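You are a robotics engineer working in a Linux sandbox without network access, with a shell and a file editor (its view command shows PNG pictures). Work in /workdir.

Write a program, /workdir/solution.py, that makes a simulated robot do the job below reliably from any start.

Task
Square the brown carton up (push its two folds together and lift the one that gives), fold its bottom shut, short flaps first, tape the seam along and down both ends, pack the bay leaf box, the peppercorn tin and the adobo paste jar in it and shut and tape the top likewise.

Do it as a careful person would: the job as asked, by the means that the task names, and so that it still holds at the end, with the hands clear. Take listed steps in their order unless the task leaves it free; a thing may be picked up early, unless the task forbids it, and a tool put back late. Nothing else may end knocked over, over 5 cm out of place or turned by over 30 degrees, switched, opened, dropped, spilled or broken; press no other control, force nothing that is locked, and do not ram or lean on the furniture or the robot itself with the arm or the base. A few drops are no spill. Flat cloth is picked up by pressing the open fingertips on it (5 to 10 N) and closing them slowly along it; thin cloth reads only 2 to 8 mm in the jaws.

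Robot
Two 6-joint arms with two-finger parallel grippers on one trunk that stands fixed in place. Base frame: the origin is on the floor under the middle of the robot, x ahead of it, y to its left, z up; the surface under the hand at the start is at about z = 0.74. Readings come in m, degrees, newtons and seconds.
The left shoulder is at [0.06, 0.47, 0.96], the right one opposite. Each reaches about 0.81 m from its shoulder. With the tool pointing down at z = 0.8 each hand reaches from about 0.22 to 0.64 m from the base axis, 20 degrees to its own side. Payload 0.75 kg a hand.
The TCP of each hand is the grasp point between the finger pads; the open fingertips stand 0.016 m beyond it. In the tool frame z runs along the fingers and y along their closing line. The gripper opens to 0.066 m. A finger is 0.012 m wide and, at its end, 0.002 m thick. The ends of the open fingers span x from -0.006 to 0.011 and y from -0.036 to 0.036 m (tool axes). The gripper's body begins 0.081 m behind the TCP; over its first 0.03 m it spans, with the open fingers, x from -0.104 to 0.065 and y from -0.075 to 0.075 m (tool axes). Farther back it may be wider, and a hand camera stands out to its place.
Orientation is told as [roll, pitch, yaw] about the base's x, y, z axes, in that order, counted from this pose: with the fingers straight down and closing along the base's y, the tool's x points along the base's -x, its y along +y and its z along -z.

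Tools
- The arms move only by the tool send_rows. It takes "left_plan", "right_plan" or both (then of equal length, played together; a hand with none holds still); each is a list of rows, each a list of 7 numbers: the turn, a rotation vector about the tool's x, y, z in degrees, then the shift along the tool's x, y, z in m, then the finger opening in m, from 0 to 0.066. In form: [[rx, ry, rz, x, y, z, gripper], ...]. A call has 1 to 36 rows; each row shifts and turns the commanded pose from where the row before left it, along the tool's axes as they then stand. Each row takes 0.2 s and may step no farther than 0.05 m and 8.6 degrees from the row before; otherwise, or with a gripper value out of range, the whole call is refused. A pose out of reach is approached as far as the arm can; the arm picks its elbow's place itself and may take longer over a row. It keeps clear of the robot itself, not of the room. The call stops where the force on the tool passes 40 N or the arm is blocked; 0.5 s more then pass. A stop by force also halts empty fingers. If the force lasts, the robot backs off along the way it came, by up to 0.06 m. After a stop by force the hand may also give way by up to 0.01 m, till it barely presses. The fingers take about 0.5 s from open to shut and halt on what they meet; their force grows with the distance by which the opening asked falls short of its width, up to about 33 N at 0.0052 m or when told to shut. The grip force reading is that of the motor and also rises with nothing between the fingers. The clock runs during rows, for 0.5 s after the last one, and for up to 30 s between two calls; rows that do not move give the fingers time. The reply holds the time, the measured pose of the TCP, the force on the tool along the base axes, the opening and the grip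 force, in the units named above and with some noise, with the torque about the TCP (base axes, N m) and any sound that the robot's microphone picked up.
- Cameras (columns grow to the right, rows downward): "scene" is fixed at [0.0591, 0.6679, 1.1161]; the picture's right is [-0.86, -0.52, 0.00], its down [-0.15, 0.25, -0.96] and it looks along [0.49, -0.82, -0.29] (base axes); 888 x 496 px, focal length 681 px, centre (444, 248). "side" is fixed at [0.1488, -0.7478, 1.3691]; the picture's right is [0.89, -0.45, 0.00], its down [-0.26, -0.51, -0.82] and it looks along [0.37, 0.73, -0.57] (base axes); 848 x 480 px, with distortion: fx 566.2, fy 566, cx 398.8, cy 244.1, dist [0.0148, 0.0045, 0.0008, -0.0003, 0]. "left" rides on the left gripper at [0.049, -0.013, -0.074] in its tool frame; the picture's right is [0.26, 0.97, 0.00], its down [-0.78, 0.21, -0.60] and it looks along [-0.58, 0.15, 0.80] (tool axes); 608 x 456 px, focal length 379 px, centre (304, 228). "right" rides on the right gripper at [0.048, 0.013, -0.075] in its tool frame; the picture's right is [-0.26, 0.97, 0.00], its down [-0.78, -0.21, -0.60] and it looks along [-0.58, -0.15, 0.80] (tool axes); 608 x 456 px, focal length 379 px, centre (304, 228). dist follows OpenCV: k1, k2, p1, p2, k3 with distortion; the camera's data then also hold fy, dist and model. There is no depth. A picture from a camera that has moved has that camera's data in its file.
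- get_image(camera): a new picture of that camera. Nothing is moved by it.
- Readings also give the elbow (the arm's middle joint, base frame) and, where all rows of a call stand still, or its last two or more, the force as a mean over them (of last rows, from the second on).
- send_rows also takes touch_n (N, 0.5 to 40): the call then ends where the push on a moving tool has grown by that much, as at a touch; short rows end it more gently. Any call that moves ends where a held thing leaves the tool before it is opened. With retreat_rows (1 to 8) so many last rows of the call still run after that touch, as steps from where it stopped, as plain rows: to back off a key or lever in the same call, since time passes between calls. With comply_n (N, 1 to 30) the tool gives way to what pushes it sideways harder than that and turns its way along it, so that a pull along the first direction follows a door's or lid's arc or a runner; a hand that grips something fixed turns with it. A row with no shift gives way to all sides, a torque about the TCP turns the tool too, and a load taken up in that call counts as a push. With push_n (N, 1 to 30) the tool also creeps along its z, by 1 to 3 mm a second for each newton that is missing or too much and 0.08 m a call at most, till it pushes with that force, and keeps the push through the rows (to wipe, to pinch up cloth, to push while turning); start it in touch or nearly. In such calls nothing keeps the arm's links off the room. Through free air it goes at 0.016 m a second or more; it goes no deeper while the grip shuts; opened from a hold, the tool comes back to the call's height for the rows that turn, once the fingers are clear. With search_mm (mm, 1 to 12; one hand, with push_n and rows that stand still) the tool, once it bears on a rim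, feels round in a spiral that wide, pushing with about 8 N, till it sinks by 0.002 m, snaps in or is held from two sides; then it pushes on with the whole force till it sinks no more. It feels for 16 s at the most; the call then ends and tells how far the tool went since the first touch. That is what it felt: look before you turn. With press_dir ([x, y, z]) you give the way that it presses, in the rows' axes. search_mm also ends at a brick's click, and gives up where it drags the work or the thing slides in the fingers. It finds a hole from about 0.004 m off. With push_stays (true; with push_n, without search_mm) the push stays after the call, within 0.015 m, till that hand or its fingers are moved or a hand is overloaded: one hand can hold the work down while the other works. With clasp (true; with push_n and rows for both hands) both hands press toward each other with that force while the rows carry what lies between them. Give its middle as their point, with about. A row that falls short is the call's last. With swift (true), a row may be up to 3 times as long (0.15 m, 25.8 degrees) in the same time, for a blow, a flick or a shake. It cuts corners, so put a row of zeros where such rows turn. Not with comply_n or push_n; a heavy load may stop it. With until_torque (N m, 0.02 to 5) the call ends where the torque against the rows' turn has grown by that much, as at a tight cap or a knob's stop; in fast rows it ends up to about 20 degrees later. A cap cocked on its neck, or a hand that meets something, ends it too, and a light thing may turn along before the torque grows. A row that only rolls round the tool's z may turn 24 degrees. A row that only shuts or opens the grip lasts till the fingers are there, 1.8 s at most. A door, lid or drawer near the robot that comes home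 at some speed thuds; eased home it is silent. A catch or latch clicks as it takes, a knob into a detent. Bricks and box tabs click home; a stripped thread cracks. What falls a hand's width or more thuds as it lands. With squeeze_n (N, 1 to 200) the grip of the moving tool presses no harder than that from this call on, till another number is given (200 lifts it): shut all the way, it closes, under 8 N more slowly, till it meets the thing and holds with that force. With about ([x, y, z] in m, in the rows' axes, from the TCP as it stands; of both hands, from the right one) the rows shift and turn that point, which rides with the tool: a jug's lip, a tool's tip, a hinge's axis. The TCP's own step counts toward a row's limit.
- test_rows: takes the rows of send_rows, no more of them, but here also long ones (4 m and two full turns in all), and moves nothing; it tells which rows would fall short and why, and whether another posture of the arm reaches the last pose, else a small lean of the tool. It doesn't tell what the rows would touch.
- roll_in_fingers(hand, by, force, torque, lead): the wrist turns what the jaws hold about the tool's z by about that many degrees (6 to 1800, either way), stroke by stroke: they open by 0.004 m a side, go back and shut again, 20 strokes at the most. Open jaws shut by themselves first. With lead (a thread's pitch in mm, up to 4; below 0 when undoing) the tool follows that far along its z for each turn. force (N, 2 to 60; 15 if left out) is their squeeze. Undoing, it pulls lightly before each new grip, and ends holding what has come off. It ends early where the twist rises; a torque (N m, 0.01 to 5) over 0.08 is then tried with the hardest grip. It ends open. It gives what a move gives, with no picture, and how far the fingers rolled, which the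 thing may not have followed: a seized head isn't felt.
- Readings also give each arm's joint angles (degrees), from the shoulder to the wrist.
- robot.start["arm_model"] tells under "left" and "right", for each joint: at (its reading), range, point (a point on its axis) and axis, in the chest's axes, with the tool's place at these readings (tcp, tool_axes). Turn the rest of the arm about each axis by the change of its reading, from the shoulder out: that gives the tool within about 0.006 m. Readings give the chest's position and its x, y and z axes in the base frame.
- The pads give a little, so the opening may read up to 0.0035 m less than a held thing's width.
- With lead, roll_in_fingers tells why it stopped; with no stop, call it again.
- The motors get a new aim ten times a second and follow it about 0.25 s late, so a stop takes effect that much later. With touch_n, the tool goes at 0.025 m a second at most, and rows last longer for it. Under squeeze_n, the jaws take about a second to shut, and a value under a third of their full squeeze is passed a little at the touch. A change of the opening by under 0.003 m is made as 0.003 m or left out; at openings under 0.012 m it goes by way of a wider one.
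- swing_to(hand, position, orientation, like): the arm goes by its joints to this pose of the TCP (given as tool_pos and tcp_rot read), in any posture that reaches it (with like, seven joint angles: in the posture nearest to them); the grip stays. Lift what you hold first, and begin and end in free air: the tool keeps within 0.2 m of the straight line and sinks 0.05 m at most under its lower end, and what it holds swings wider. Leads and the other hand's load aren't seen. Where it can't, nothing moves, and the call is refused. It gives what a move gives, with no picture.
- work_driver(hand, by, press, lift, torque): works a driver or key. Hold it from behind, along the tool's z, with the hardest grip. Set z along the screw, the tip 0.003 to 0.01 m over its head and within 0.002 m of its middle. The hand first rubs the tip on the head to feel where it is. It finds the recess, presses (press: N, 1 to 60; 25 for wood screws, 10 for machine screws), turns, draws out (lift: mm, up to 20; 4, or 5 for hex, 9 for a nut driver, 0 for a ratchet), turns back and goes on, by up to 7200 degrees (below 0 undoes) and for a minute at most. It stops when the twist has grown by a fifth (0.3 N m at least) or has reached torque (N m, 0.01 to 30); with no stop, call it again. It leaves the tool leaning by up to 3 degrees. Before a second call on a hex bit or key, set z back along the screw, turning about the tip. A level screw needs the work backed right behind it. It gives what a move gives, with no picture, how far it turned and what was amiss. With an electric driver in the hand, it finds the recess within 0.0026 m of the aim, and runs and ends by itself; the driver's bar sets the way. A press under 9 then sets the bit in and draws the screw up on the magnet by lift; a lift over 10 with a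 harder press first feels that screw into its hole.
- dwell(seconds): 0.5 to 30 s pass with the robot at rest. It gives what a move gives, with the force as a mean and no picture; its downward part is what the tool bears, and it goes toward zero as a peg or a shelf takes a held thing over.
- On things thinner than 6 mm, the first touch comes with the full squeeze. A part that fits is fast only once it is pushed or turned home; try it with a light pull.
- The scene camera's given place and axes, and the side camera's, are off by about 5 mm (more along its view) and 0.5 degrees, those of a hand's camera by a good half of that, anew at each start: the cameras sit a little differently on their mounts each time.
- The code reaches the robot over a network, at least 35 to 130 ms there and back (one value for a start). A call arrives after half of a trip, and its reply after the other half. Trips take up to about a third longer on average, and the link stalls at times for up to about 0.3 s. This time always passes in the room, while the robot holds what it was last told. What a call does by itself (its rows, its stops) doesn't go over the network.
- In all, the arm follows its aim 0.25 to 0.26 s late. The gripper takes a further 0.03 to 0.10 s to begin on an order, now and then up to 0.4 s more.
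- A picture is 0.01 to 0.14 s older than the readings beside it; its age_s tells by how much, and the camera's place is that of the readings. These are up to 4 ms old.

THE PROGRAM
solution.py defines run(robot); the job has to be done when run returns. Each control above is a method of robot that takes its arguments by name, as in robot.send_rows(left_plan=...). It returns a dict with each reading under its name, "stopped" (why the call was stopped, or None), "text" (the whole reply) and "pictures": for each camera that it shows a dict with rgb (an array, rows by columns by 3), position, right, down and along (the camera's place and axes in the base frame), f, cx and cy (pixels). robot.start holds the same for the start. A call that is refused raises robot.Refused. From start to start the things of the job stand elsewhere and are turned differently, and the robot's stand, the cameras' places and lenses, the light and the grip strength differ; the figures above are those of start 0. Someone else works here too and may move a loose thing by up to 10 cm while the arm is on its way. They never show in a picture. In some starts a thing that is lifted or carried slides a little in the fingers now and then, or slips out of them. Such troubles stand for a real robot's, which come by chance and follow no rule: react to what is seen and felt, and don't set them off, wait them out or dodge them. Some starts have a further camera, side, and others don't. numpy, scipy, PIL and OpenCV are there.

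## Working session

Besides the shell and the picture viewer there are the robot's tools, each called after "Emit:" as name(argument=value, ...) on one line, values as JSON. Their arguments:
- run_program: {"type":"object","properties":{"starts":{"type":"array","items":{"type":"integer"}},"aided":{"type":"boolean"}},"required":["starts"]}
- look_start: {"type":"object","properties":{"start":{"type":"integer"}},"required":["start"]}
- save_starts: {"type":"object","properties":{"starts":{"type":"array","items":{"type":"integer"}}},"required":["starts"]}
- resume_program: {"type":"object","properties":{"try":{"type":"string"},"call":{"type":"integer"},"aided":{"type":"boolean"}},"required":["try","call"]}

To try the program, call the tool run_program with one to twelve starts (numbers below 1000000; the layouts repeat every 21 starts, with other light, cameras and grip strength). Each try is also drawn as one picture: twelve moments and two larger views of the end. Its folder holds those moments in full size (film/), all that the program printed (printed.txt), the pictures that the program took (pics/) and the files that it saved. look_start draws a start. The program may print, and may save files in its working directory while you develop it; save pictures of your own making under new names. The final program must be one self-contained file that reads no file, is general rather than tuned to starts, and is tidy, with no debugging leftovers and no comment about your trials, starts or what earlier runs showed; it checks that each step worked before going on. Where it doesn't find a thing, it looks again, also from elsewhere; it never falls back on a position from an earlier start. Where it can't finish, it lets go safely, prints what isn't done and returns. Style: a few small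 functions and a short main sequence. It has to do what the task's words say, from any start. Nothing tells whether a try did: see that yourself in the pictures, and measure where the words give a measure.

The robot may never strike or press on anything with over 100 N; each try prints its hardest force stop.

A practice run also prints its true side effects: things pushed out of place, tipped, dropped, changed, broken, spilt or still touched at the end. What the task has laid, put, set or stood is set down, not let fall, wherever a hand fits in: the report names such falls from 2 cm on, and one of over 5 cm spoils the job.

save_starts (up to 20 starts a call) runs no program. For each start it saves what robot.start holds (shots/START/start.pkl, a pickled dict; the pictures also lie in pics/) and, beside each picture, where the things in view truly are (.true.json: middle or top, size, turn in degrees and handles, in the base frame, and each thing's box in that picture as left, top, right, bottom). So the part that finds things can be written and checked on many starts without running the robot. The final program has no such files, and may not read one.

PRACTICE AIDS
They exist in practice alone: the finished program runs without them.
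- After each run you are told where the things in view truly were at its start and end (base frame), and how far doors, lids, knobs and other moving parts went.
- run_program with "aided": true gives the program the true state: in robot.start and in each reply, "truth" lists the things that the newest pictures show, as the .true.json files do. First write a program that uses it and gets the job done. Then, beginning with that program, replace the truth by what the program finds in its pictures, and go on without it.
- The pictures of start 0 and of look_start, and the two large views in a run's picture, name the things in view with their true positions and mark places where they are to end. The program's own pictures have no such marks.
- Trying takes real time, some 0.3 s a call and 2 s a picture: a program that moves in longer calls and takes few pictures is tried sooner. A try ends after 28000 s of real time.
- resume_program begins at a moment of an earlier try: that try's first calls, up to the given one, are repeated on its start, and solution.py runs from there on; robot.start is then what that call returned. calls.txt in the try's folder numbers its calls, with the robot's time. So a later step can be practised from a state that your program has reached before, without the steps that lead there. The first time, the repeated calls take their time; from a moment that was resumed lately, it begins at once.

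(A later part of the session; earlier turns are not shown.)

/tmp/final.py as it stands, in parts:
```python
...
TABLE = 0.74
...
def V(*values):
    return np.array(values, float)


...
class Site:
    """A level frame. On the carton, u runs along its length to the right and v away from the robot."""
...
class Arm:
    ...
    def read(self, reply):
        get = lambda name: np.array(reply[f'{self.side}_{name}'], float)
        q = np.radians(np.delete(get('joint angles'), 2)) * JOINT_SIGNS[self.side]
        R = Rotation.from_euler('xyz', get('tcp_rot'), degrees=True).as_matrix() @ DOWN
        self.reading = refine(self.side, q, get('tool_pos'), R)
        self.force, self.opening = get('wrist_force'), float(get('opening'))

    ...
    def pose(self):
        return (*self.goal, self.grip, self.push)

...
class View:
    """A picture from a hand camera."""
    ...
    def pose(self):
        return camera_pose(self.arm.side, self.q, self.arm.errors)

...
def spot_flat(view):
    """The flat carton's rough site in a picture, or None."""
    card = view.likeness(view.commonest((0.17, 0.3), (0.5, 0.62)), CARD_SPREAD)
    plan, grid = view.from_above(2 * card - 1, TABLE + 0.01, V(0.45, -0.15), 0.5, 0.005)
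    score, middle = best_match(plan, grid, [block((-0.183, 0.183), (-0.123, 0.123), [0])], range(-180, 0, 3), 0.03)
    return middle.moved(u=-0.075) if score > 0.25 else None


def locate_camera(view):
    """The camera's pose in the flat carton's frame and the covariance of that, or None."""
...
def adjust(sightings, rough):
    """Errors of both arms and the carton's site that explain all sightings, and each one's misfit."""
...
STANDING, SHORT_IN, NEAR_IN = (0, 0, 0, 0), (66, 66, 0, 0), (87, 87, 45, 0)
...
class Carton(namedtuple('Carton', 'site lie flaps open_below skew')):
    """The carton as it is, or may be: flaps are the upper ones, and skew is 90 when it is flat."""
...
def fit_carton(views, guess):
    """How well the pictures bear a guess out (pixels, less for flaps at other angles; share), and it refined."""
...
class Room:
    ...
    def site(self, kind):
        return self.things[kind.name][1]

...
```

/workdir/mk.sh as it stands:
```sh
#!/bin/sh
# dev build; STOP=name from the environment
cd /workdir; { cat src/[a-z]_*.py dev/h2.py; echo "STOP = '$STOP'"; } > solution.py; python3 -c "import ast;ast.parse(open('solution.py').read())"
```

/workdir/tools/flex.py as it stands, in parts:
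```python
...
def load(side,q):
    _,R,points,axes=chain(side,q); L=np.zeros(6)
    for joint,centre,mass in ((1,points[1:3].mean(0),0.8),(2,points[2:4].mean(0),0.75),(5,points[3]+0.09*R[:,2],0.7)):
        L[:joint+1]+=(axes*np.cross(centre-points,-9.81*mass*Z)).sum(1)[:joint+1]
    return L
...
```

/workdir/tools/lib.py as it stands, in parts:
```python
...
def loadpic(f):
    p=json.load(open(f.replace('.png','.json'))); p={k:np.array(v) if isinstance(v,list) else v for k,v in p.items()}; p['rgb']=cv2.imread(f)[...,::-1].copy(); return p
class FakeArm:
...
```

View /workdir/runs/090_start509/film.png

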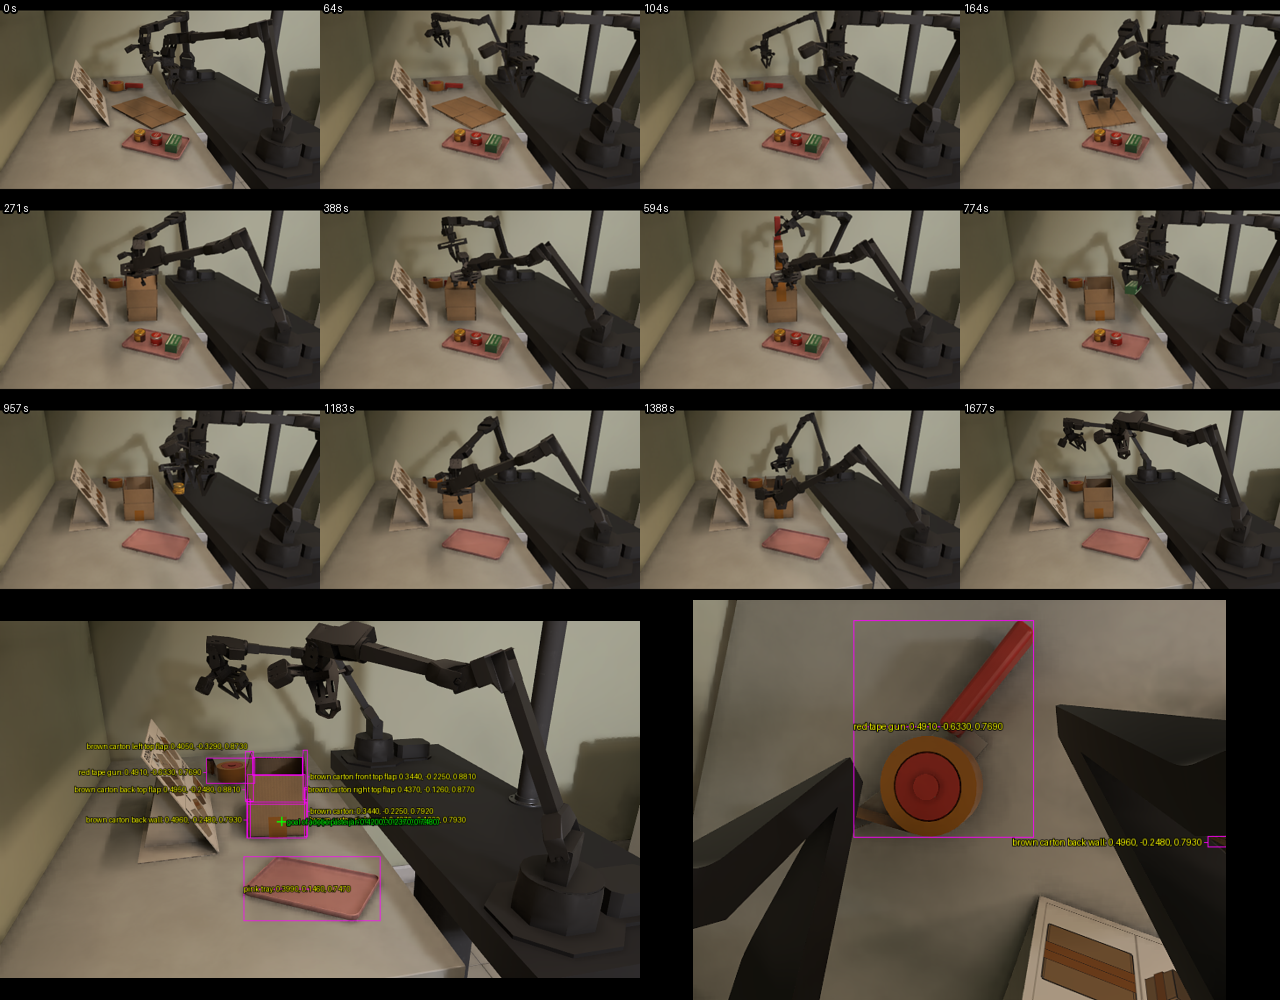

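```bash
cd /workdir; ls runs/090_start509 runs/090_start509/pics | head -150 | tr '\n' ' '; echo; cat runs/090_start509/printed.txt; wc -l runs/090_start509/calls.txt; grep -n -i -E 'stop|thud|refus' runs/090_start509/calls.txt | cut -c1-250 | head; sed -n '600,612p' runs/090_start509/calls.txt | cut -c1-250
```

```text
runs/090_start509: calls.txt film film.png pics printed.txt solution.py  runs/090_start509/pics: 000_left.json 000_left.png 000_right.json 000_right.png 000_scene.json 000_scene.png 000_side.json 000_side.png 004_right.json 004_right.png 006_right.json 006_right.png 009_right.json 009_right.png 011_right.json 011_right.png 014_right.json 014_right.png 016_right.json 016_right.png 020_left.json 020_left.png 023_left.json 023_left.png 025_left.json 025_left.png 028_left.json 028_left.png 030_left.json 030_left.png 035_right.json 035_right.png 037_right.json 037_right.png 040_left.json 040_left.png 042_left.json 042_left.png 045_left.json 045_left.png 047_left.json 047_left.png 049_left.json 049_left.png 052_left.json 052_left.png 054_left.json 054_left.png 057_left.json 057_left.png 061_right.json 061_right.png 063_right.json 063_right.png 067_right.json 067_right.png 092_right.json 092_right.png 095_right.json 095_right.png 105_right.json 105_right.png 107_right.json 107_right.png 116_right.json 116_right.png 118_right.json 118_right.png 143_left.json 143_left.png 144_right.json 144_right.png 161_left.json 161_left.png 162_right.json 162_right.png 182_left.json 182_left.png 183_right.json 183_right.png 217_left.json 217_left.png 218_right.json 218_right.png 246_right.json 246_right.png 248_right.json 248_right.png 250_right.json 250_right.png 253_right.json 253_right.png 294_left.json 294_left.png 295_right.json 295_right.png 298_right.json 298_right.png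 311_left.json 311_left.png 312_right.json 312_right.png 326_left.json 326_left.png 327_right.json 327_right.png 341_left.json 341_left.png 342_right.json 342_right.png 349_right.json 349_right.png 351_right.json 351_right.png 354_right.json 354_right.png 390_left.json 390_left.png 391_right.json 391_right.png 393_right.json 393_right.png 408_left.json 408_left.png 409_right.json 409_right.png 423_left.json 423_left.png 424_right.json 424_right.png 427_left.json 427_left.png 429_left.json 429_left.png 432_left.json 432_left.png 434_left.json 434_left.png 438_left.json 438_left.png 440_left.json 
Stopped, as a flap did not stay folded. Not done: shutting its top and taping one end; turning it round again; taping the other end of its top; putting the tape gun back
876 runs/090_start509/calls.txt
600 1129.0 s dwell
601 1131.9 s send_rows
602 1135.9 s send_rows
603 1136.0 s get_image
604 1136.1 s get_image
605 1137.5 s send_rows
606 1137.6 s get_image
607 1137.8 s get_image
608 1139.0 s send_rows
609 1139.1 s get_image
610 1139.2 s get_image
611 1143.6 s send_rows
612 1145.0 s send_rows
```

```bash
cd /workdir && ls runs/090_start509/pics/*.png | awk -F/ '{print $4}' | awk -F_ '$1>540' | tr '\n' ' '; echo; sed -n '560,640p' runs/090_start509/calls.txt | awk '{printf "%s:%s:%s ", $1,$2,$4}'; cat tools/montage.py | head -30
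```

```text
541_left.png 543_left.png 550_left.png 552_left.png 562_right.png 564_right.png 567_right.png 569_right.png 572_right.png 575_right.png 588_right.png 590_left.png 591_right.png 607_left.png 608_right.png 625_left.png 626_right.png 643_left.png 644_right.png 659_left.png 660_right.png 662_left.png 663_right.png 665_left.png 666_right.png 679_left.png 680_right.png 695_left.png 696_right.png 698_left.png 699_right.png 701_left.png 702_right.png 718_left.png 719_right.png 737_left.png 738_right.png 740_left.png 741_right.png 743_left.png 744_right.png 761_left.png 762_right.png 779_left.png 780_right.png 782_left.png 783_right.png 785_left.png 786_right.png 801_left.png 802_right.png 820_left.png 821_right.png 823_left.png 824_right.png 826_left.png 827_right.png 843_left.png 844_right.png 861_left.png 862_right.png 864_left.png 865_right.png 867_left.png 868_right.png 882_left.png 883_right.png 901_left.png 902_right.png 904_left.png 905_right.png 907_right.png 909_right.png 911_right.png 913_right.png 916_right.png 936_right.png 938_right.png 
560:1027.1:send_rows 561:1031.0:send_rows 562:1034.2:send_rows 563:1036.6:send_rows 564:1043.2:dwell 565:1046.0:send_rows 566:1048.4:send_rows 567:1051.4:send_rows 568:1054.1:send_rows 569:1054.9:swing_to 570:1058.7:send_rows 571:1058.8:get_image 572:1058.9:get_image 573:1063.4:send_rows 574:1064.8:send_rows 575:1065.8:send_rows 576:1066.6:send_rows 577:1067.4:send_rows 578:1068.6:send_rows 579:1069.8:send_rows 580:1071.0:send_rows 581:1072.8:send_rows 582:1077.1:send_rows 583:1078.5:send_rows 584:1079.8:send_rows 585:1081.0:send_rows 586:1082.6:send_rows 587:1086.3:send_rows 588:1086.4:get_image 589:1086.5:get_image 590:1091.3:send_rows 591:1092.3:send_rows 592:1095.9:send_rows 593:1099.8:send_rows 594:1103.0:send_rows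 595:1105.4:send_rows 596:1112.0:dwell 597:1114.8:send_rows 598:1117.2:send_rows 599:1122.5:send_rows 600:1129.0:dwell 601:1131.9:send_rows 602:1135.9:send_rows 603:1136.0:get_image 604:1136.1:get_image 605:1137.5:send_rows 606:1137.6:get_image 607:1137.8:get_image 608:1139.0:send_rows 609:1139.1:get_image 610:1139.2:get_image 611:1143.6:send_rows 612:1145.0:send_rows 613:1146.3:send_rows 614:1147.5:send_rows 615:1148.7:send_rows 616:1150.5:send_rows 617:1154.7:send_rows 618:1156.2:send_rows 619:1157.4:send_rows 620:1158.6:send_rows 621:1160.3:send_rows 622:1164.0:send_rows 623:1164.1:get_image 624:1164.2:get_image 625:1169.2:send_rows 626:1170.2:send_rows 627:1174.0:send_rows 628:1177.8:send_rows 629:1181.0:send_rows 630:1183.5:send_rows 631:1190.1:dwell 632:1192.9:send_rows 633:1195.3:send_rows 634:1200.5:send_rows 635:1207.1:dwell 636:1209.9:send_rows 637:1214.1:send_rows 638:1214.2:get_image 639:1214.3:get_image 640:1215.7:send_rows import sys
from PIL import Image, ImageDraw
def montage(files, out, cols=3, w=600, labels=None):
    ims=[Image.open(f).convert('RGB') if isinstance(f,str) else Image.fromarray(f) for f in files]
    ims=[im.resize((w,int(im.height*w/im.width)),Image.LANCZOS) for im in ims]
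    h=max(im.height for im in ims)
    rows=(len(ims)+cols-1)//cols
    M=Image.new('RGB',(w*cols,h*rows))
    for i,im in enumerate(ims):
        lab=labels[i] if labels else (files[i][-28:] if isinstance(files[i],str) else str(i))
        ImageDraw.Draw(im).text((3,3),lab,fill=(255,255,0))
        M.paste(im,((i%cols)*w,(i//cols)*h))
    M.save(out)
if __name__=='__main__':
    montage(sys.argv[4:],sys.argv[1],int(sys.argv[2]),int(sys.argv[3]))
```

```bash
cd /workdir && P=runs/090_start509/pics; python3 tools/montage.py view/m.png 4 400 $P/423_left.png $P/424_right.png $P/588_right.png $P/590_left.png $P/591_right.png $P/607_left.png $P/608_right.png $P/625_left.png $P/626_right.png $P/643_left.png $P/644_right.png $P/660_right.png; sed -n '520,560p' runs/090_start509/calls.txt | awk '{printf "%s:%s:%s ", $1,$2,$4}'
```

```text
520:953.8:get_image 521:957.2:send_rows 522:957.4:get_image 523:960.4:send_rows 524:961.2:send_rows 525:962.1:send_rows 526:962.9:send_rows 527:967.5:send_rows 528:968.4:send_rows 529:969.2:send_rows 530:970.0:send_rows 531:971.4:send_rows 532:972.8:send_rows 533:977.9:send_rows 534:980.3:send_rows 535:980.4:get_image 536:985.7:send_rows 537:985.8:get_image 538:985.9:get_image 539:993.0:send_rows 540:994.5:send_rows 541:995.3:send_rows 542:996.1:send_rows 543:997.3:send_rows 544:998.5:send_rows 545:999.7:send_rows 546:1001.5:send_rows 547:1005.8:send_rows 548:1007.2:send_rows 549:1008.4:send_rows 550:1009.6:send_rows 551:1011.3:send_rows 552:1014.9:send_rows 553:1015.0:get_image 554:1015.1:get_image 555:1020.0:send_rows 556:1021.0:send_rows 557:1021.9:send_rows 558:1022.7:send_rows 559:1023.5:send_rows 560:1027.1:send_rows 
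```

View /workdir/view/m.png

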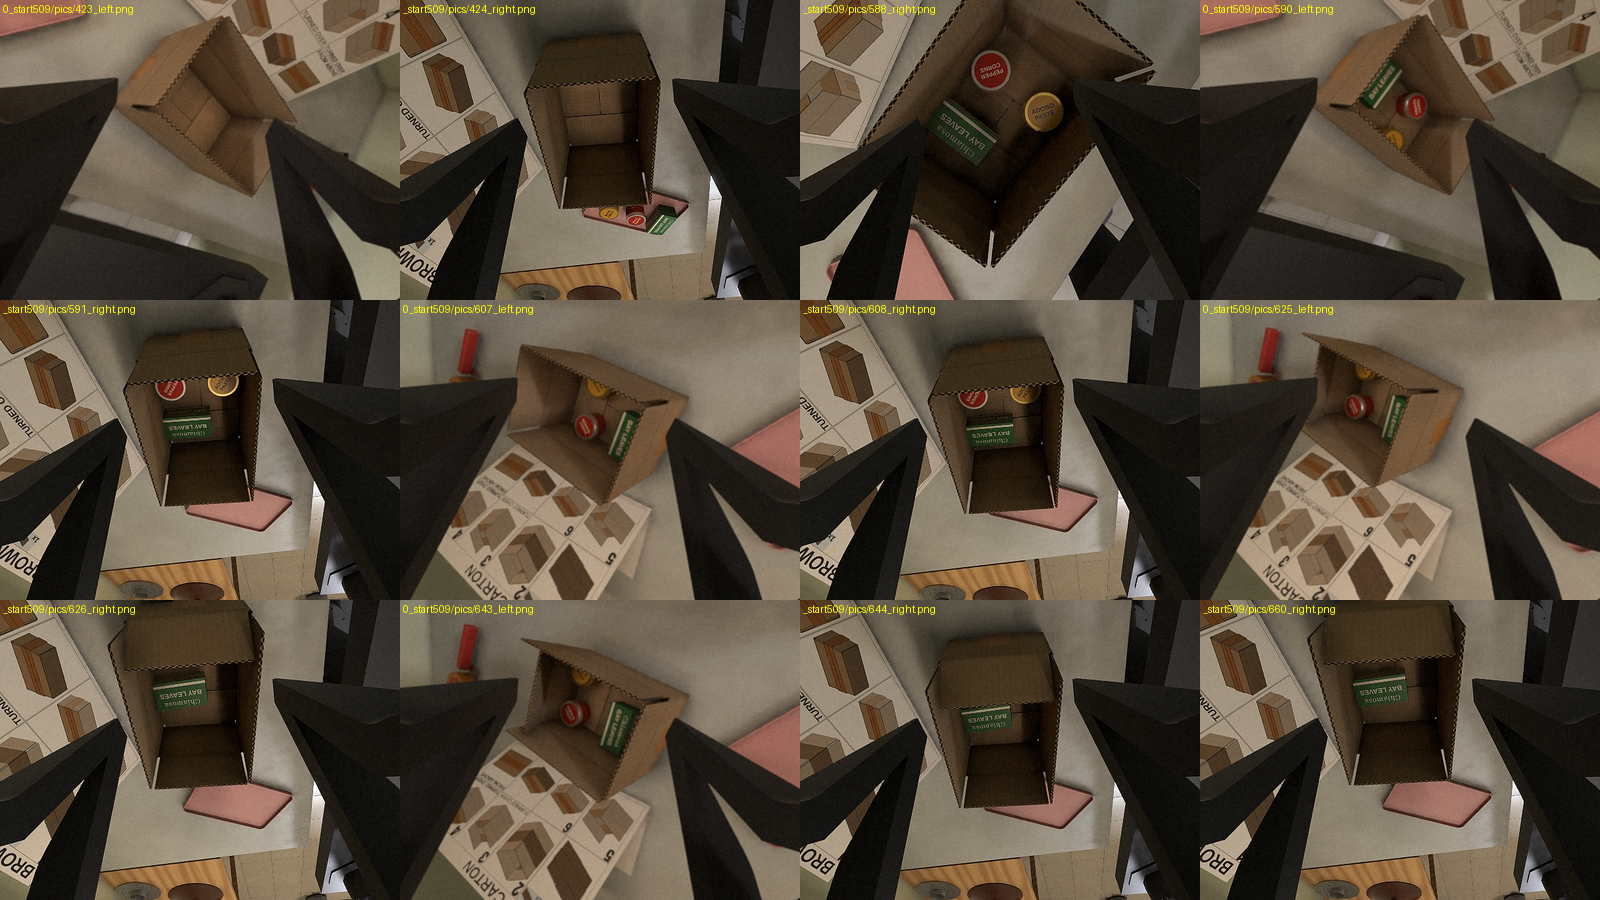

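```bash
cd /workdir && ./mk.sh && cat dev/h2.py | head -120
```

```text
import os, pickle, time, traceback, io
np.set_printoptions(precision=3, suppress=True, linewidth=170)
DRY = False
FITS = []
LOG = open('log.txt', 'w')
def say(*a, **k): print(*a, **k, file=LOG, flush=True)
class Spy:
    def __init__(s, robot, first=0):
        s.robot = robot; s.start = robot.start; s.Refused = robot.Refused; s.n = first; s.log = []; s.truth = {}; s.rig = None; s.rep = robot.start; s.note('start', {}, robot.start)
    def note(s, name, kw, rep):
        for t in rep.get('truth', []):
            n = t['name'].replace('brown carton ', ''); old = s.truth.get(n)
            if old and 'centre' in t and n in ('bay leaf box', 'peppercorn tin', 'adobo paste jar', 'pink tray', 'leaflet', 'red tape gun', 'brown carton'):
                far = all(np.linalg.norm(V(*r[h + '_tool_pos']) - c) > (0.13 if 'tin' in n or 'jar' in n or 'bay' in n else 0.22) for r in (rep, s.rep) if 'left_tool_pos' in r for h in ('left', 'right') for c in (V(*t['centre']), V(*old['centre'])))
                if (far or n in ('pink tray', 'leaflet')) and np.linalg.norm(V(*t['centre']) - old['centre']) > 0.006: say('    MOVED', n, old['centre'], t['centre'], old['yaw'], t['yaw'], t['tilt'], 'calls', old['call'], s.n)
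            s.truth[n] = dict(t, call=s.n)
        if 'left_tool_pos' in rep: s.rep = rep
        arms = {a.side: pickle.loads(pickle.dumps(a.__dict__)) for a in (s.rig.left, s.rig.right)} if s.rig else None
        s.log.append(dict(call=s.n, name=name, kw={k: v for k, v in kw.items() if 'plan' not in k}, arms=arms,
                          rep={k: ({c: {a: b for a, b in p.items() if a != 'rgb'} for c, p in v.items()} if k == 'pictures' else v) for k, v in rep.items()}))
        if name not in ('start', 'get_image'):
            for line in rep['text'].split('\n'):
                if line.strip() and not line.startswith(('t:', 'left_', 'right_', 'chest', 'left joints', 'right joints', 'truth', 'stops so far')): say('    call', s.n, line[:230])
    def __getattr__(s, name):
        def call(**kw):
            rep = getattr(s.robot, name)(**kw); s.n += 1; s.note(name, kw, rep); return rep
        return call
NAMES = {'tray': 'pink tray', 'tape gun': 'red tape gun', 'flat carton': 'brown carton'}
def told(kind, site, text):
    T = SPY.truth; out = ['      saw', kind.name, site.place[:2], '%.1f' % site.yaw]
    if kind is BOX and 'left wall' in T and 'right wall' in T:
        a, b = V(*T['left wall']['centre']), V(*T['right wall']['centre']); t = dict(centre=(a + b) / 2, yaw=bearing(b - a), call=min(T['left wall']['call'], T['right wall']['call']))
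        text += ' w %.1f' % T['left wall']['now'] + ' | ' + ' | '.join(FITS); FITS.clear()
    else: t = T.get(NAMES.get(kind.name, kind.name))
    if t:
        c = V(*t['centre']) + (heading(t['yaw']) * 0.075 if kind is FLAT else 0)
        out += ['err', ((site.place - c)[:2] * 1000).round().astype(int), '%.1f' % ((site.yaw - t['yaw'] + 90) % 180 - 90) if kind.period else '', 'old' if t['call'] < SPY.n - 4 else '']
    say(*out, text)
def peek(arm): SPY.rig.look(arm)
def show(tag='', thing=None):
    T = SPY.truth; g = lambda n: T.get(n, {}).get('now'); c = T.get('brown carton', {}); r = SPY.rig
    f = lambda v: '/'.join('-' if x is None else f'{x:.0f}' for x in v)
    out = [f"[{SPY.n}] {tag} t={SPY.rep['t']:.0f}"] + [f"{a.side[0]}:e{f((a.at[0] - a.goal[0]) * 1000)} F{f(a.force)} o{a.opening * 1000:.0f}" + (f' J{f(np.degrees(a.reading - a.target))}' if np.abs(a.reading - a.target).max() > 0.1 else '') for a in (r.left, r.right)]
    if T: out += ['w', g('left wall'), 'b', f([g(n + ' bottom flap') for n in ('left', 'right', 'front', 'back')]), 't', f([g(n + ' top flap') for n in ('left', 'right', 'front', 'back')]), f(V(*c.get('centre', (0, 0, 0))) * 1000), f([c.get('yaw'), c.get('tilt')])]
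    t = T.get('red tape gun' if thing == 1 else thing.name) if thing else None
    if t:
        arm = min(r.arms, key=lambda a: np.linalg.norm(a.at[0] - t['centre'])); p, R = arm.at
        out += ['|', f(V(*t['centre']) * 1000), f([t['yaw'], t['tilt']]), 'in hand', f(R.T @ (V(*t['centre']) - p) * 1000), 'old' if t['call'] != SPY.n else '']
    say(*out)
NAMES_OF_STEPS = 'survey plan square upend b_tape1 b_spin b_tape2 back stand pack1 pack2 pack3 t_tape1 t_spin t_tape2 gun'.split()
real_run, real_insist, RealRig = run, Job.insist, Rig
def insist(job, step, times=8):
    if times == 1: return real_insist(job, step, 1)
    SPY.job = job; real_insist(job, step); name = NAMES_OF_STEPS.pop(0); say('CHECKPOINT', name, SPY.n, 't=%.0f' % SPY.rep['t'])
    if name == STOP: raise SystemError('stop')
Job.insist = insist
def Rig(robot):
    SPY.rig = RealRig(robot); return SPY.rig
def run(robot):
    global SPY
    SPY = Spy(robot)
    try: real_run(SPY)
    except Exception: say('FAILED', *[l for l in traceback.format_exc().split('\n') if 'File' in l or 'Error' in l or 'Trouble' in l][-6:], sep='\n')
    finally: pickle.dump(SPY.log, open('log.pkl', 'wb'))
```

Emit:
run_program(starts=[509], aided=true)

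```text
start 509: the program ran to its end; ended at 1465 s after 797 calls; force stops 0; side effects: none; picture: runs/091_start509/film.png
truly, at the start (base frame, m): brown carton middle [0.338, -0.145, 0.742], turned -60.0 degrees; bay leaf box middle [0.334, 0.192, 0.762], turned 59.0 degrees; brown carton inside top [0.3, -0.167, 0.818], turned -60.0 degrees; peppercorn tin middle [0.399, 0.146, 0.764], turned 55.0 degrees; adobo paste jar middle [0.465, 0.1, 0.764], turned 55.0 degrees; pink tray middle [0.399, 0.146, 0.747], turned 55.0 degrees; brown carton left wall middle [0.321, -0.115, 0.748], turned to 2.0 degrees (shut 90.0, open 0.0); brown carton back wall middle [0.412, -0.276, 0.751], turned to 178.0 degrees (shut 90.0, open 0.0); brown carton front top flap middle [0.416, -0.101, 0.742], turned to 0.0 degrees (shut 90.0, open 0.0); brown carton left top flap middle [0.395, -0.073, 0.748], turned to 0.0 degrees (shut 90.0, open 0.0); brown carton front bottom flap middle [0.261, -0.189, 0.742], turned to 0.0 degrees (shut 90.0, open 0.0); brown carton back top flap middle [0.49, -0.232, 0.751], turned to 0.0 degrees (shut 90.0, open 0.0); brown carton left bottom flap middle [0.247, -0.157, 0.748], turned to 0.0 degrees (shut 90.0, open 0.0); brown carton back bottom flap middle [0.335, -0.319, 0.751], turned to 0.0 degrees (shut 90.0, open 0.0); brown carton right top flap middle [0.504, -0.264, 0.744], turned to -0.0 degrees (shut 90.0, open 0.0); leaflet middle [0.698, -0.266, 0.873], turned -88.0 degrees
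truly, at the end (base frame, m): brown carton middle [0.481, -0.192, 0.792], turned -100.0 degrees; bay leaf box middle [0.368, -0.223, 0.765], turned 170.0 degrees; brown carton inside top [0.405, -0.179, 0.748], turned -100.0 degrees; peppercorn tin middle [0.364, -0.132, 0.768], turned -132.0 degrees; adobo paste jar middle [0.452, -0.144, 0.768], turned 44.0 degrees; red tape gun middle [0.492, -0.631, 0.769], turned -21.0 degrees; brown carton left top flap middle [0.418, -0.107, 0.839], turned to 90.0 degrees (shut 90.0, open 0.0); brown carton back top flap middle [0.367, -0.174, 0.843], turned to 90.3 degrees (shut 90.0, open 0.0); brown carton front top flap middle [0.443, -0.186, 0.843], turned to 90.3 degrees (shut 90.0, open 0.0); brown carton left wall middle [0.424, -0.07, 0.792], turned to 89.2 degrees (shut 90.0, open 0.0); brown carton back wall middle [0.329, -0.168, 0.792], turned to 90.8 degrees (shut 90.0, open 0.0); brown carton right top flap middle [0.392, -0.253, 0.839], turned to 90.0 degrees (shut 90.0, open 0.0); brown carton left bottom flap middle [0.418, -0.107, 0.745], turned to 89.7 degrees (shut 90.0, open 0.0); brown carton right wall middle [0.386, -0.29, 0.792], turned to 89.2 degrees (shut 90.0, open 0.0); brown carton back bottom flap middle [0.367, -0.174, 0.742], turned to 90.0 degrees (shut 90.0, open 0.0); pink tray middle [0.399, 0.146, 0.747], turned 55.0 degrees
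truly, parts that move: brown carton left wall turns from 90 (shut) to 0 (open) degrees: 2 at the start, 2 to 135 on the way, 89.2 at the end; brown carton back wall turns from 90 (shut) to 0 (open) degrees: 178 at the start, 45 to 178 on the way, 90.8 at the end; brown carton front top flap turns from 90 (shut) to 0 (open) degrees: 0 at the start, -2.2 to 90.3 on the way, 90.3 at the end; brown carton left top flap turns from 90 (shut) to 0 (open) degrees: 0 at the start, -0.1 to 114.3 on the way, 90 at the end; brown carton front bottom flap turns from 90 (shut) to 0 (open) degrees: 0 at the start, 0 to 90.3 on the way, 90 at the end; brown carton back top flap turns from 90 (shut) to 0 (open) degrees: 0 at the start, -0.4 to 90.3 on the way, 90.3 at the end; brown carton left bottom flap turns from 90 (shut) to 0 (open) degrees: 0 at the start, 0 to 123.4 on the way, 89.7 at the end; brown carton back bottom flap turns from 90 (shut) to 0 (open) degrees: 0 at the start, -0.1 to 90.3 on the way, 90 at the end
The carton is packed, and taped below and above.
```

```bash
cd /workdir && cat tools/lib.py; cat runs/090_start509/pics/607_left.json; cat rs; cat /tmp/t5.py; grep -n -A40 'CHECKPOINT pack3' runs/091_start509/log.txt | cut -c1-220 | head -60
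```

```text
import sys, pickle, json, glob, time
sys.path.insert(0,'/workdir/tools')
for _f in sorted(glob.glob('/workdir/src/[a-x]_*.py')): exec(compile(open(_f).read(),_f,'exec'))
np.set_printoptions(precision=4, suppress=True, linewidth=170)
from montage import montage
def layout(s):
    T={}
    for f in glob.glob(f'/workdir/shots/{s}/pics/*.true.json'):
        for t in json.load(open(f))['things']: T[t['name'].replace('brown carton ','')]=t
    i=T['inside']; B=turn(Z,i['yaw']); c=V(*i['top'][:2],TABLE)+B@V(0,0.0447,0)
    return T,c,i['yaw']
def rectify(view,o,ea,eb,ra,rb,res,grid=0.01,gamma=0.7):
    a=np.arange(ra[0],ra[1],res); b=np.arange(rb[1],rb[0],-res); A,B=np.meshgrid(a,b)
    u=view.pixels(o+A[...,None]*ea+B[...,None]*eb).astype(np.float32)
    im=cv2.remap(view.rgb,u[...,0],u[...,1],cv2.INTER_CUBIC); im=(255*(np.clip(im,0,255)/255.)**gamma).astype(np.uint8)
    if grid:
        ov=im.copy()
        for k in range(int(np.ceil(ra[0]/grid)),int(ra[1]/grid)+1):
            x=int(round((k*grid-ra[0])/res)); cv2.line(ov,(x,0),(x,len(b)),(0,255,255) if k%5==0 else (0,90,255),1)
        for k in range(int(np.ceil(rb[0]/grid)),int(rb[1]/grid)+1):
            y=int(round((rb[1]-k*grid)/res)); cv2.line(ov,(0,y),(len(a),y),(0,255,255) if k%5==0 else (0,90,255),1)
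        im=cv2.addWeighted(im,0.7,ov,0.3,0)
        for k in range(int(np.ceil(ra[0]/grid/5)),int(ra[1]/grid/5)+1): cv2.putText(im,str(int(round(k*5000*grid))),(int((k*5*grid-ra[0])/res),12),0,0.45,(255,255,0))
        for k in range(int(np.ceil(rb[0]/grid/5)),int(rb[1]/grid/5)+1): cv2.putText(im,str(int(round(k*5000*grid))),(0,int((rb[1]-k*5*grid)/res)),0,0.45,(255,255,0))
    return im
def loadpic(f):
    p=json.load(open(f.replace('.png','.json'))); p={k:np.array(v) if isinstance(v,list) else v for k,v in p.items()}; p['rgb']=cv2.imread(f)[...,::-1].copy(); return p
class FakeArm:
    def __init__(s,side,pic,errors,opening=OPEN,near=None):
        s.side=side; s.errors=errors; s.opening=opening; place,axes=mount(side)
        R=np.column_stack([pic['right'],pic['down'],pic['along']])@axes.T; U,_,W=np.linalg.svd(R); R=U@W
        s.reading=near if near is not None else inverse(side,pic['position']-R@place,R)
def views_of(run, errors=None, upto=10**6):
    """Hand-camera views of a run: (call, View, truth so far)."""
    d=glob.glob(f'/workdir/runs/{run}')[0]; log=pickle.load(open(d+'/log.pkl','rb')); fs=[f for f in sorted(glob.glob(d+'/pics/*.png'),key=lambda f:int(f.split('/')[-1].split('_')[0])) if '/000_' not in f]
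    n=sum(e['name']=='get_image' for e in log); fs=fs[len(fs)-n:]; k=0; T={}; out=[]
    if errors is None and glob.glob(d+'/ck_*.pkl'): errors={s:a['errors'] for s,a in pickle.load(open(glob.glob(d+'/ck_*.pkl')[0],'rb'))['arms'].items()}
    for e in log:
        for t in e['rep'].get('truth',[]): T[t['name'].replace('brown carton ','')]=dict(t,call=e['call'])
        if e['name']=='get_image':
            side=e['kw']['camera']; f=fs[k]; k+=1
            if side not in('left','right') or e['call']>upto: continue
            assert side in f,(f,side)
            A=Arm.__new__(Arm); A.__dict__.update(e['arms'][side]); A.errors=errors[side] if errors else A.errors
            v=View(A,loadpic(f)); v.file=f; out.append((e['call'],v,dict(T)))
    return out
say=told=show=lambda *a,**k:None; FITS=[]
{"position": [0.321, 0.0466, 1.1793], "right": [-0.2268, 0.7941, -0.5639], "down": [0.9024, 0.3891, 0.1849], "along": [0.3663, -0.467, -0.8048], "f": 378.9, "cx": 304.0, "cy": 228.0, "age_s": 0.068}#!/bin/sh
cd /workdir; cp /tmp/t5.py dev/t5.py; echo "RUN, CALL = '$1', $2" >> dev/t5.py; ./mkt.sh t5.py
import re
def job_at(robot, run_dir, call):
    rig = restore(robot, run_dir, call); job = Job(rig); SPY.job = job; SPY.rig = rig
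    L = pickle.load(open(f'/workdir/runs/{run_dir}/log.pkl', 'rb')); T = {}
    for e in L:
        if e['call'] <= call:
            for t in e['rep'].get('truth', []): T[t['name'].replace('brown carton ', '')] = dict(t, call=e['call'])
    SPY.truth.update(T)
    m = re.search(r'front ([\d.]+) back ([\d.]+)', open(f'/workdir/runs/{run_dir}/log.txt').read()); room = job.room = Room(float(m[1]), float(m[2]))
    st = lambda n: Site(V(*T[n]['centre'][:2], TABLE), T[n]['yaw'])
    room.note(GUN, st('red tape gun')); room.note(TRAY, st('pink tray')); room.parking = job.gun_home = room.site(GUN)
    a, b = V(*T['left wall']['centre']), V(*T['right wall']['centre']); box = Site(V(*((a + b) / 2)[:2], TABLE), bearing(b - a)).facing(-98)
    job.carton = Carton(box, 'upright', STANDING, False, 0); job.guesses = [job.carton]
    job.waiting = [k for k in (BAY, TIN, JAR) if np.linalg.norm(st(k.name).place - box.place) > 0.1]
    for k in job.waiting: room.note(k, st(k.name))
    return job
def run(robot):
    job = job_at(robot, RUN, CALL)
    try:
        real_insist(job, lambda: job.pack(3))
        for dip, goal in ((None, Site(V(0.44, -0.2, TABLE), -104)), (33, Site(V(0.42, -0.17, TABLE), -108)), (25, Site(V(0.44, -0.175, TABLE), -113)), (None, Site(V(0.43, -0.19, TABLE), -98))):
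            how = shifting(job.room, job.carton, goal); say('would choose', how)
            before = job.carton; job.expect(site=goal)
            tumble(job.rig, before.site, goal, how._replace(dip=dip) if dip else how); job.see()
    except Exception: say('FAILED', traceback.format_exc()[-900:])
    say('END', job.waiting and [k.name for k in job.waiting], job.flaws)
290:CHECKPOINT pack3 571 t=1036
291-    site [ 0.429 -0.18 ] -98 cost 0.1 {} present 12.3
292-[576] clasp 228 t=1048 l:e1/0/-1 F-4/15/3 o0 r:e2/0/-1 F2/-9/1 o54 w 89.0 b 90/90/90/90 t -0/-0/0/-0 351/-202/792 82/90
293-[577] clasp 227 t=1050 l:e1/1/-5 F16/-5/-13 o0 r:e0/1/-3 F4/-9/-11 o54 w 89.0 b 90/90/90/90 t -0/-0/0/-0 349/-201/798 82/90
294-[578] clasp 227 t=1052 l:e-1/1/-7 F17/-5/-12 o0 r:e-0/2/-2 F6/-8/-11 o54 w 89.0 b 90/90/90/90 t -0/-0/0/-0 348/-202/815 82/91
295-[579] clasp 227 t=1056 l:e-2/1/-4 F13/-4/-12 o0 r:e-0/1/-2 F4/-9/-10 o54 w 89.0 b 90/90/90/90 t -0/-0/0/-0 347/-170/816 82/91
296-[580] down t=1057 l:e0/1/-0 F-10/17/6 o0 r:e-0/1/-1 F-9/-8/7 o54 w 89.0 b 90/90/90/90 t -0/-0/0/-0 349/-169/793 81/90
297-[583] free t=1061 l:e-0/3/-1 F11/-9/-6 o0 r:e1/2/-1 F-1/0/-6 o54 w 89.0 b 90/90/90/90 t -0/-0/0/-0 350/-169/792 81/90
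298-      saw carton [ 0.428 -0.18 ] -98.8 err [2 0] -0.1   w 89.0 | upr/-98/0.0/5/4/-0/3 0.86 58.9k | upr/-98/0.0/5/4/-0/3 0.86 58.9k
299-    site [ 0.429 -0.18 ] -98 cost 0.1 {} present 0.1
300-[590] ready t=1073 l:e1/-0/1 F-10/10/3 o0 r:e1/1/1 F10/5/-1 o30 w 89.0 b 90/90/90/90 t -0/-0/0/-0 350/-169/792 81/90
301-[591] short t=1076 l:e1/1/-3 F-12/16/5 o0 r:e-0/-1/1 F-8/-7/4 o31 w 89.0 b 90/90/90/90 t 26/31/0/-0 350/-169/792 81/90
302-[592] short t=1080 l:e0/-0/-2 F-11/11/7 o0 r:e1/4/1 F2/5/8 o30 w 89.0 b 90/90/90/90 t 75/84/0/-0 350/-169/792 81/90
303-[593] left off t=1083 l:e2/2/1 F13/-7/-4 o0 r:e0/3/0 F3/3/7 o30 w 89.0 b 90/90/90/90 t 76/41/0/-0 350/-169/792 81/90
304-[595] deep t=1092 l:e-0/3/1 F8/-5/-4 o0 r:e-2/1/-4 F1/3/4 o30 w 89.0 b 90/90/90/90 t 114/41/0/-0 349/-172/792 81/90
305-[596] back t=1095 l:e-1/3/2 F7/-4/-3 o0 r:e1/-2/-0 F0/-1/-6 o30 w 89.0 b 90/90/90/90 t 67/41/0/-0 349/-173/792 81/90
306-[599] deep t=1110 l:e-1/2/4 F4/-2/-2 o0 r:e3/-4/-7 F1/-0/4 o30 w 89.0 b 90/90/90/90 t 67/116/0/-0 349/-172/792 81/90
307-[600] back t=1112 l:e-1/2/4 F3/-2/-2 o0 r:e2/0/-1 F0/0/-6 o30 w 89.0 b 90/90/90/90 t 67/69/0/-0 349/-171/792 81/90
308-      saw carton [ 0.428 -0.183] -99.2 err [3 0] 0.0   w 89.0 | upr/-99/0.0/66/66/-1/3 0.74 58.8k | upr/-99/0.0/3/0/-1/3 0.78 49.9k
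309-[609] open t=1126 l:e-1/-1/1 F-3/10/3 o0 r:e-1/1/1 F6/4/-4 o66 w 89.0 b 90/90/90/90 t 67/69/0/-0 349/-171/792 81/90
310-[610] wedge t=1127 l:e-1/-1/1 F-3/9/3 o0 r:e-1/1/3 F3/2/4 o66 w 89.0 b 90/90/90/90 t 67/69/0/-0 349/-171/792 81/90
311-[611] wedge t=1127 l:e-1/-1/1 F-3/9/3 o0 r:e-1/1/-2 F2/2/10 o62 w 89.0 b 90/90/90/90 t 74/73/0/-0 349/-172/792 81/90
312-[612] wedge t=1128 l:e-1/-1/1 F-2/9/4 o0 r:e-2/1/-5 F5/5/13 o58 w 89.0 b 90/90/90/90 t 80/78/0/-0 349/-172/792 81/90
313-[613] wedge t=1129 l:e-0/-1/1 F-3/8/3 o0 r:e-3/-0/-12 F5/3/7 o55 w 89.0 b 90/90/90/90 t 88/88/0/-0 347/-174/792 81/90
314-[614] wedge t=1130 l:e-0/-1/1 F-2/8/2 o0 r:e-5/-1/-14 F5/3/8 o55 w 89.0 b 90/90/90/90 t 92/92/0/-0 346/-174/792 81/90
315-[615] wedge t=1131 l:e-0/-1/1 F-1/7/3 o0 r:e-5/-1/-10 F1/-0/11 o55 w 89.0 b 90/90/90/90 t 93/93/0/-0 346/-174/792 81/90
316-[616] wedge t=1132 l:e-0/-1/1 F-2/6/3 o0 r:e-4/-1/-7 F-0/0/13 o55 w 89.0 b 90/90/90/90 t 94/93/0/-0 346/-174/792 81/90
317-[617] wedge t=1133 l:e-0/-2/1 F-2/6/2 o0 r:e-4/-1/-5 F4/2/16 o55 w 89.0 b 90/90/90/90 t 95/94/0/-0 346/-174/792 81/90
318-[618] wedge t=1134 l:e-0/-2/1 F-1/6/2 o0 r:e-3/-1/-2 F3/2/17 o55 w 89.0 b 90/90/90/90 t 96/95/0/1 347/-174/793 80/90
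319-[619] wedge t=1134 l:e-0/-2/1 F-2/7/2 o0 r:e-2/-1/2 F-1/-2/17 o55 w 89.0 b 90/90/90/90 t 96/95/0/1 347/-174/794 80/91
320-[621] follow 7 k1.25 lag-1 t=1137 l:e-0/-1/0 F-8/12/4 o0 r:e-1/-1/2 F0/-4/18 o55 w 89.0 b 90/90/90/90 t 96/96/9/2 348/-174/796 80/91
321-[622] follow 14 k1.23 lag-4 t=1138 l:e4/1/-2 F-11/13/6 o0 r:e-0/-2/1 F11/-0/17 o55 w 89.0 b 90/90/90/90 t 97/96/18/3 348/-174/797 80/92
322-[623] follow 21 k1.17 lag-1 t=1139 l:e-0/-1/-4 F-12/12/7 o0 r:e-0/-2/1 F10/0/19 o56 w 89.0 b 90/90/90/90 t 97/96/23/3 348/-174/797 80/92
323-[624] follow 28 k1.16 lag-2 t=1140 l:e1/-1/-4 F-11/11/7 o0 r:e-0/-2/1 F4/-4/18 o56 w 89.1 b 90/90/90/90 t 97/96/32/3 348/-173/797 80/92
324-[625] follow 36 k1.13 lag-3 t=1141 l:e-0/-1/-4 F-10/13/8 o0 r:e-1/-1/1 F-5/-6/16 o55 w 89.1 b 90/90/90/90 t 97/96/42/2 348/-173/795 80/91
325-[626] follow 45 k1.07 lag-4 t=1142 l:e1/-1/-4 F-7/11/8 o0 r:e-1/-1/1 F-1/-4/18 o55 w 89.1 b 90/90/90/90 t 97/96/53/2 348/-173/795 80/91
326-[627] follow 54 k0.97 lag-4 t=1143 l:e1/-1/-4 F-8/16/8 o0 r:e-1/-1/1 F-1/-3/17 o55 w 89.1 b 90/90/90/90 t 97/96/62/2 348/-173/795 80/91
327-[628] follow 63 k0.85 lag-3 t=1144 l:e1/-1/-3 F-7/16/8 o0 r:e-1/-1/1 F-5/-6/17 o55 w 89.1 b 90/90/90/90 t 97/96/71/2 348/-173/795 80/91
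328-[629] follow 72 k0.75 lag0 t=1145 l:e-3/-3/-0 F-6/11/8 o0 r:e-2/-1/1 F-3/-3/18 o55 w 89.1 b 90/90/90/90 t 96/95/75/1 347/-173/793 80/90
329-[632] out t=1154 l:e-0/0/-2 F1/-1/-6 o0 r:e-1/0/1 F0/-0/-6 o31 w 89.1 b 90/90/90/90 t 87/85/40/-0 347/-173/792 80/90
330-      saw carton [ 0.424 -0.185] -100.0 err [1 0] -0.2   w 89.1 | upr/-99/0.0/87/87/42/2 0.79 60.6k | upr/-99/0.0/66/66/-0/3 0.55 55.8k
```

```bash
cd /workdir && cat > /tmp/a1.py <<'E'
exec(open('/workdir/tools/lib.py').read())
P='/workdir/runs/090_start509/pics/'
L=pickle.load(open('/workdir/runs/091_start509/log.pkl','rb')); A=L[-1]['arms']
def view(name, errors=None):
    side=name.split('_')[1]; pic=loadpic(P+name+'.png'); a=FakeArm(side,pic,(errors or {s:A[s]['errors'] for s in A})[side]); a.grey=A[side]['grey']; return View(a,pic)
z={s:np.zeros(12) for s in A}
names=sorted(f.split('/')[-1][:-4] for f in glob.glob(P+'*.png') if '/000' not in f)
cal=[view(n,z) for n in names[1:11]]
rough=spot_flat(view(names[0],z)); S=[(v,f) for v in cal if (f:=locate_camera(v))]
E,flat,mis=adjust(S,rough); print(mis)
for s in A: print(s, np.degrees(E[s][:6]).round(2), np.degrees(A[s]['errors'][:6]).round(2))
box=Site(V(0.43,-0.21,TABLE),-98)
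for l,r in (('423_left','424_right'),('590_left','591_right'),('607_left','608_right'),('625_left','626_right'),('643_left','644_right'),('659_left','660_right'),('662_left','663_right'),('679_left','680_right'),('695_left','696_right'),('904_left','905_right')):
    vs=[view(l,E),view(r,E)]
    for fl in (STANDING,SHORT_IN):
        p,sh,c=fit_carton(vs,Carton(box,'upright',fl,False,0)); print(l,fl,int(p),round(sh,2),c.site.place[:2],round(c.site.yaw,1))
    print('   ', [ (v.pose[0]).round(3) for v in vs], np.degrees(vs[0].q).round(0))
E
python3 /tmp/a1.py
```

```text
[3.7853 3.9626 1.9504 4.0429 5.8698 1.5745 0.9166 1.9999 2.4398 3.4727]
left [-0.04 -0.05  0.21  0.51  0.05  1.74] [-0.   -0.05  0.19  0.48  0.07  1.72]
right [-1.65 -0.16  0.17  4.62  0.05 -1.94] [-1.68 -0.15  0.12  4.63  0.09 -1.91]
423_left (0, 0, 0, 0) 73591 0.82 [ 0.4214 -0.21  ] -98.2
423_left (66, 66, 0, 0) 67899 0.71 [ 0.4214 -0.2103] -98.2
    [array([0.31 , 0.021, 1.181]), array([ 0.366, -0.435,  1.178])] [-73.  26.  55.  33.  75.  77.]
590_left (0, 0, 0, 0) 59956 0.86 [ 0.4251 -0.2111] -98.0
590_left (66, 66, 0, 0) 53651 0.7 [ 0.4251 -0.2112] -98.0
    [array([0.314, 0.019, 1.182]), array([ 0.371, -0.432,  1.176])] [-73.  26.  53.  33.  75.  78.]
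607_left (0, 0, 0, 0) 58517 0.85 [ 0.4293 -0.1821] -97.8
607_left (66, 66, 0, 0) 51740 0.68 [ 0.4293 -0.1821] -97.7
    [array([0.319, 0.053, 1.181]), array([ 0.376, -0.409,  1.176])] [-46.  27.  52. -37.  84. -41.]
625_left (0, 0, 0, 0) 61991 0.86 [ 0.4248 -0.2317] -99.1
625_left (66, 66, 0, 0) 58338 0.75 [ 0.4247 -0.2319] -99.1
    [array([0.321, 0.051, 1.178]), array([ 0.378, -0.405,  1.177])] [-46.  28.  51. -37.  83. -41.]
643_left (0, 0, 0, 0) 54596 0.84 [ 0.4286 -0.1808] -98.5
643_left (66, 66, 0, 0) 52080 0.74 [ 0.4286 -0.1809] -98.5
    [array([0.322, 0.054, 1.179]), array([ 0.377, -0.402,  1.179])] [-45.  27.  52. -37.  83. -41.]
659_left (0, 0, 0, 0) 59328 0.87 [ 0.4227 -0.2344] -99.1
659_left (66, 66, 0, 0) 56356 0.76 [ 0.4226 -0.2349] -99.1
    [array([0.321, 0.053, 1.178]), array([ 0.377, -0.403,  1.178])] [-45.  27.  52. -37.  83. -41.]
662_left (0, 0, 0, 0) 54749 0.83 [ 0.4219 -0.2356] -99.1
662_left (66, 66, 0, 0) 52195 0.73 [ 0.4218 -0.2356] -99.1
    [array([0.298, 0.031, 1.179]), array([ 0.371, -0.456,  1.178])] [-49.  26.  55. -38.  77. -41.]
679_left (0, 0, 0, 0) 55719 0.85 [ 0.4296 -0.1804] -98.1
679_left (66, 66, 0, 0) 53125 0.75 [ 0.4296 -0.1807] -98.1
    [array([0.321, 0.054, 1.179]), array([ 0.377, -0.402,  1.178])] [-45.  27.  52. -37.  83. -41.]
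695_left (0, 0, 0, 0) 58315 0.85 [ 0.4248 -0.2329] -99.2
695_left (66, 66, 0, 0) 55395 0.78 [ 0.4247 -0.2334] -99.2
    [array([0.323, 0.053, 1.179]), array([ 0.377, -0.4  ,  1.177])] [-45.  28.  51. -37.  84. -41.]
904_left (0, 0, 0, 0) 54383 0.85 [ 0.4217 -0.2369] -98.9
904_left (66, 66, 0, 0) 51498 0.73 [ 0.4216 -0.237 ] -98.9
    [array([0.298, 0.03 , 1.179]), array([ 0.369, -0.459,  1.181])] [-49.  26.  54. -38.  77. -42.]
```

```bash
cd /workdir && cat mkt.sh; grep -n -A22 'def restore' dev/*.py | head -60; grep -n 'def fold_short_flaps' -A26 src/f_flaps.py
```

```text
#!/bin/sh
cd /workdir; { cat src/[a-z]_*.py dev/h2.py dev/res.py dev/$1; echo "STOP = '$STOP'"; } > solution.py; python3 -c "import ast;ast.parse(open('solution.py').read())"
dev/res.py:1:def restore(robot, run_dir, call):
dev/res.py-2-    global SPY
dev/res.py-3-    SPY = Spy(robot, call); L = pickle.load(open(f'/workdir/runs/{run_dir}/log.pkl', 'rb')); e = [e for e in L if e['call'] == call][-1]
dev/res.py-4-    SPY.start = e['rep']; rig = Rig(SPY)
dev/res.py-5-    for a in rig.arms: a.__dict__.update(pickle.loads(pickle.dumps(e['arms'][a.side]))); a.read(e['rep'])
dev/res.py-6-    return rig
dev/res.py-7-def film(rig, n, cam='side', name='red tape gun', pause=0):
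dev/res.py-8-    for i in range(n):
dev/res.py-9-        r = rig.robot.get_image(camera=cam); t = [t for t in r.get('truth', []) if t['name'] == name]
dev/res.py-10-        say('   film', r.get('t'), t and (t[0]['centre'], t[0]['yaw'], t[0]['tilt']))
dev/res.py-11-        if pause: time.sleep(pause)
37:def fold_short_flaps(rig, rim):
38-    """Folds both at once, so that the light carton stays put, then bends each past level."""
39-    left, right = rig.left, rig.right
40-    both = lambda angle: (left_on_short(rim, angle), right_on_short(rim, -rim.u, angle))
41-    rig.travel(*[raised(pose, 0.06) for pose in both(-18)])
42-    rig.go(*both(-18))
43-    rig.settle(left, right)
44-    show('ready')
45-    for angles in (np.arange(-12, 31, 3), np.arange(33, 81, 3)):
46-        rig.move(*zip(*[both(angle) for angle in angles]))
47-        show('short')
48-    rig.move(left=left.line(raised(left_on_short(rim.moved(u=-0.1), 0), 0.05),
49-                            after=[left_on_short(rim, angle, 0) for angle in range(72, 0, -8)]))
50-    show('left off')
51-    for inward, first in ((-rim.u, 81), (rim.u, 24)):
52-        if first < 80:
53-            start = right_on_short(rim, inward, first, 0)
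54-            rig.move(right=right.line(raised(start, 0.04), start, step=0.02))
55-        rig.move(right=[right_on_short(rim, inward, angle, np.interp(angle, (40, 80), (0, 1.2)))
56-                        for angle in range(first, 116, 4)])
57-        rig.wait(6)
58-        show('deep')
59-        back = [right_on_short(rim, inward, angle, 0) for angle in range(105, 40, -8)]
60-        rig.move(right=right.line(raised(back[-1], 0.06), after=back))
61-        show('back')
62-
63-
```

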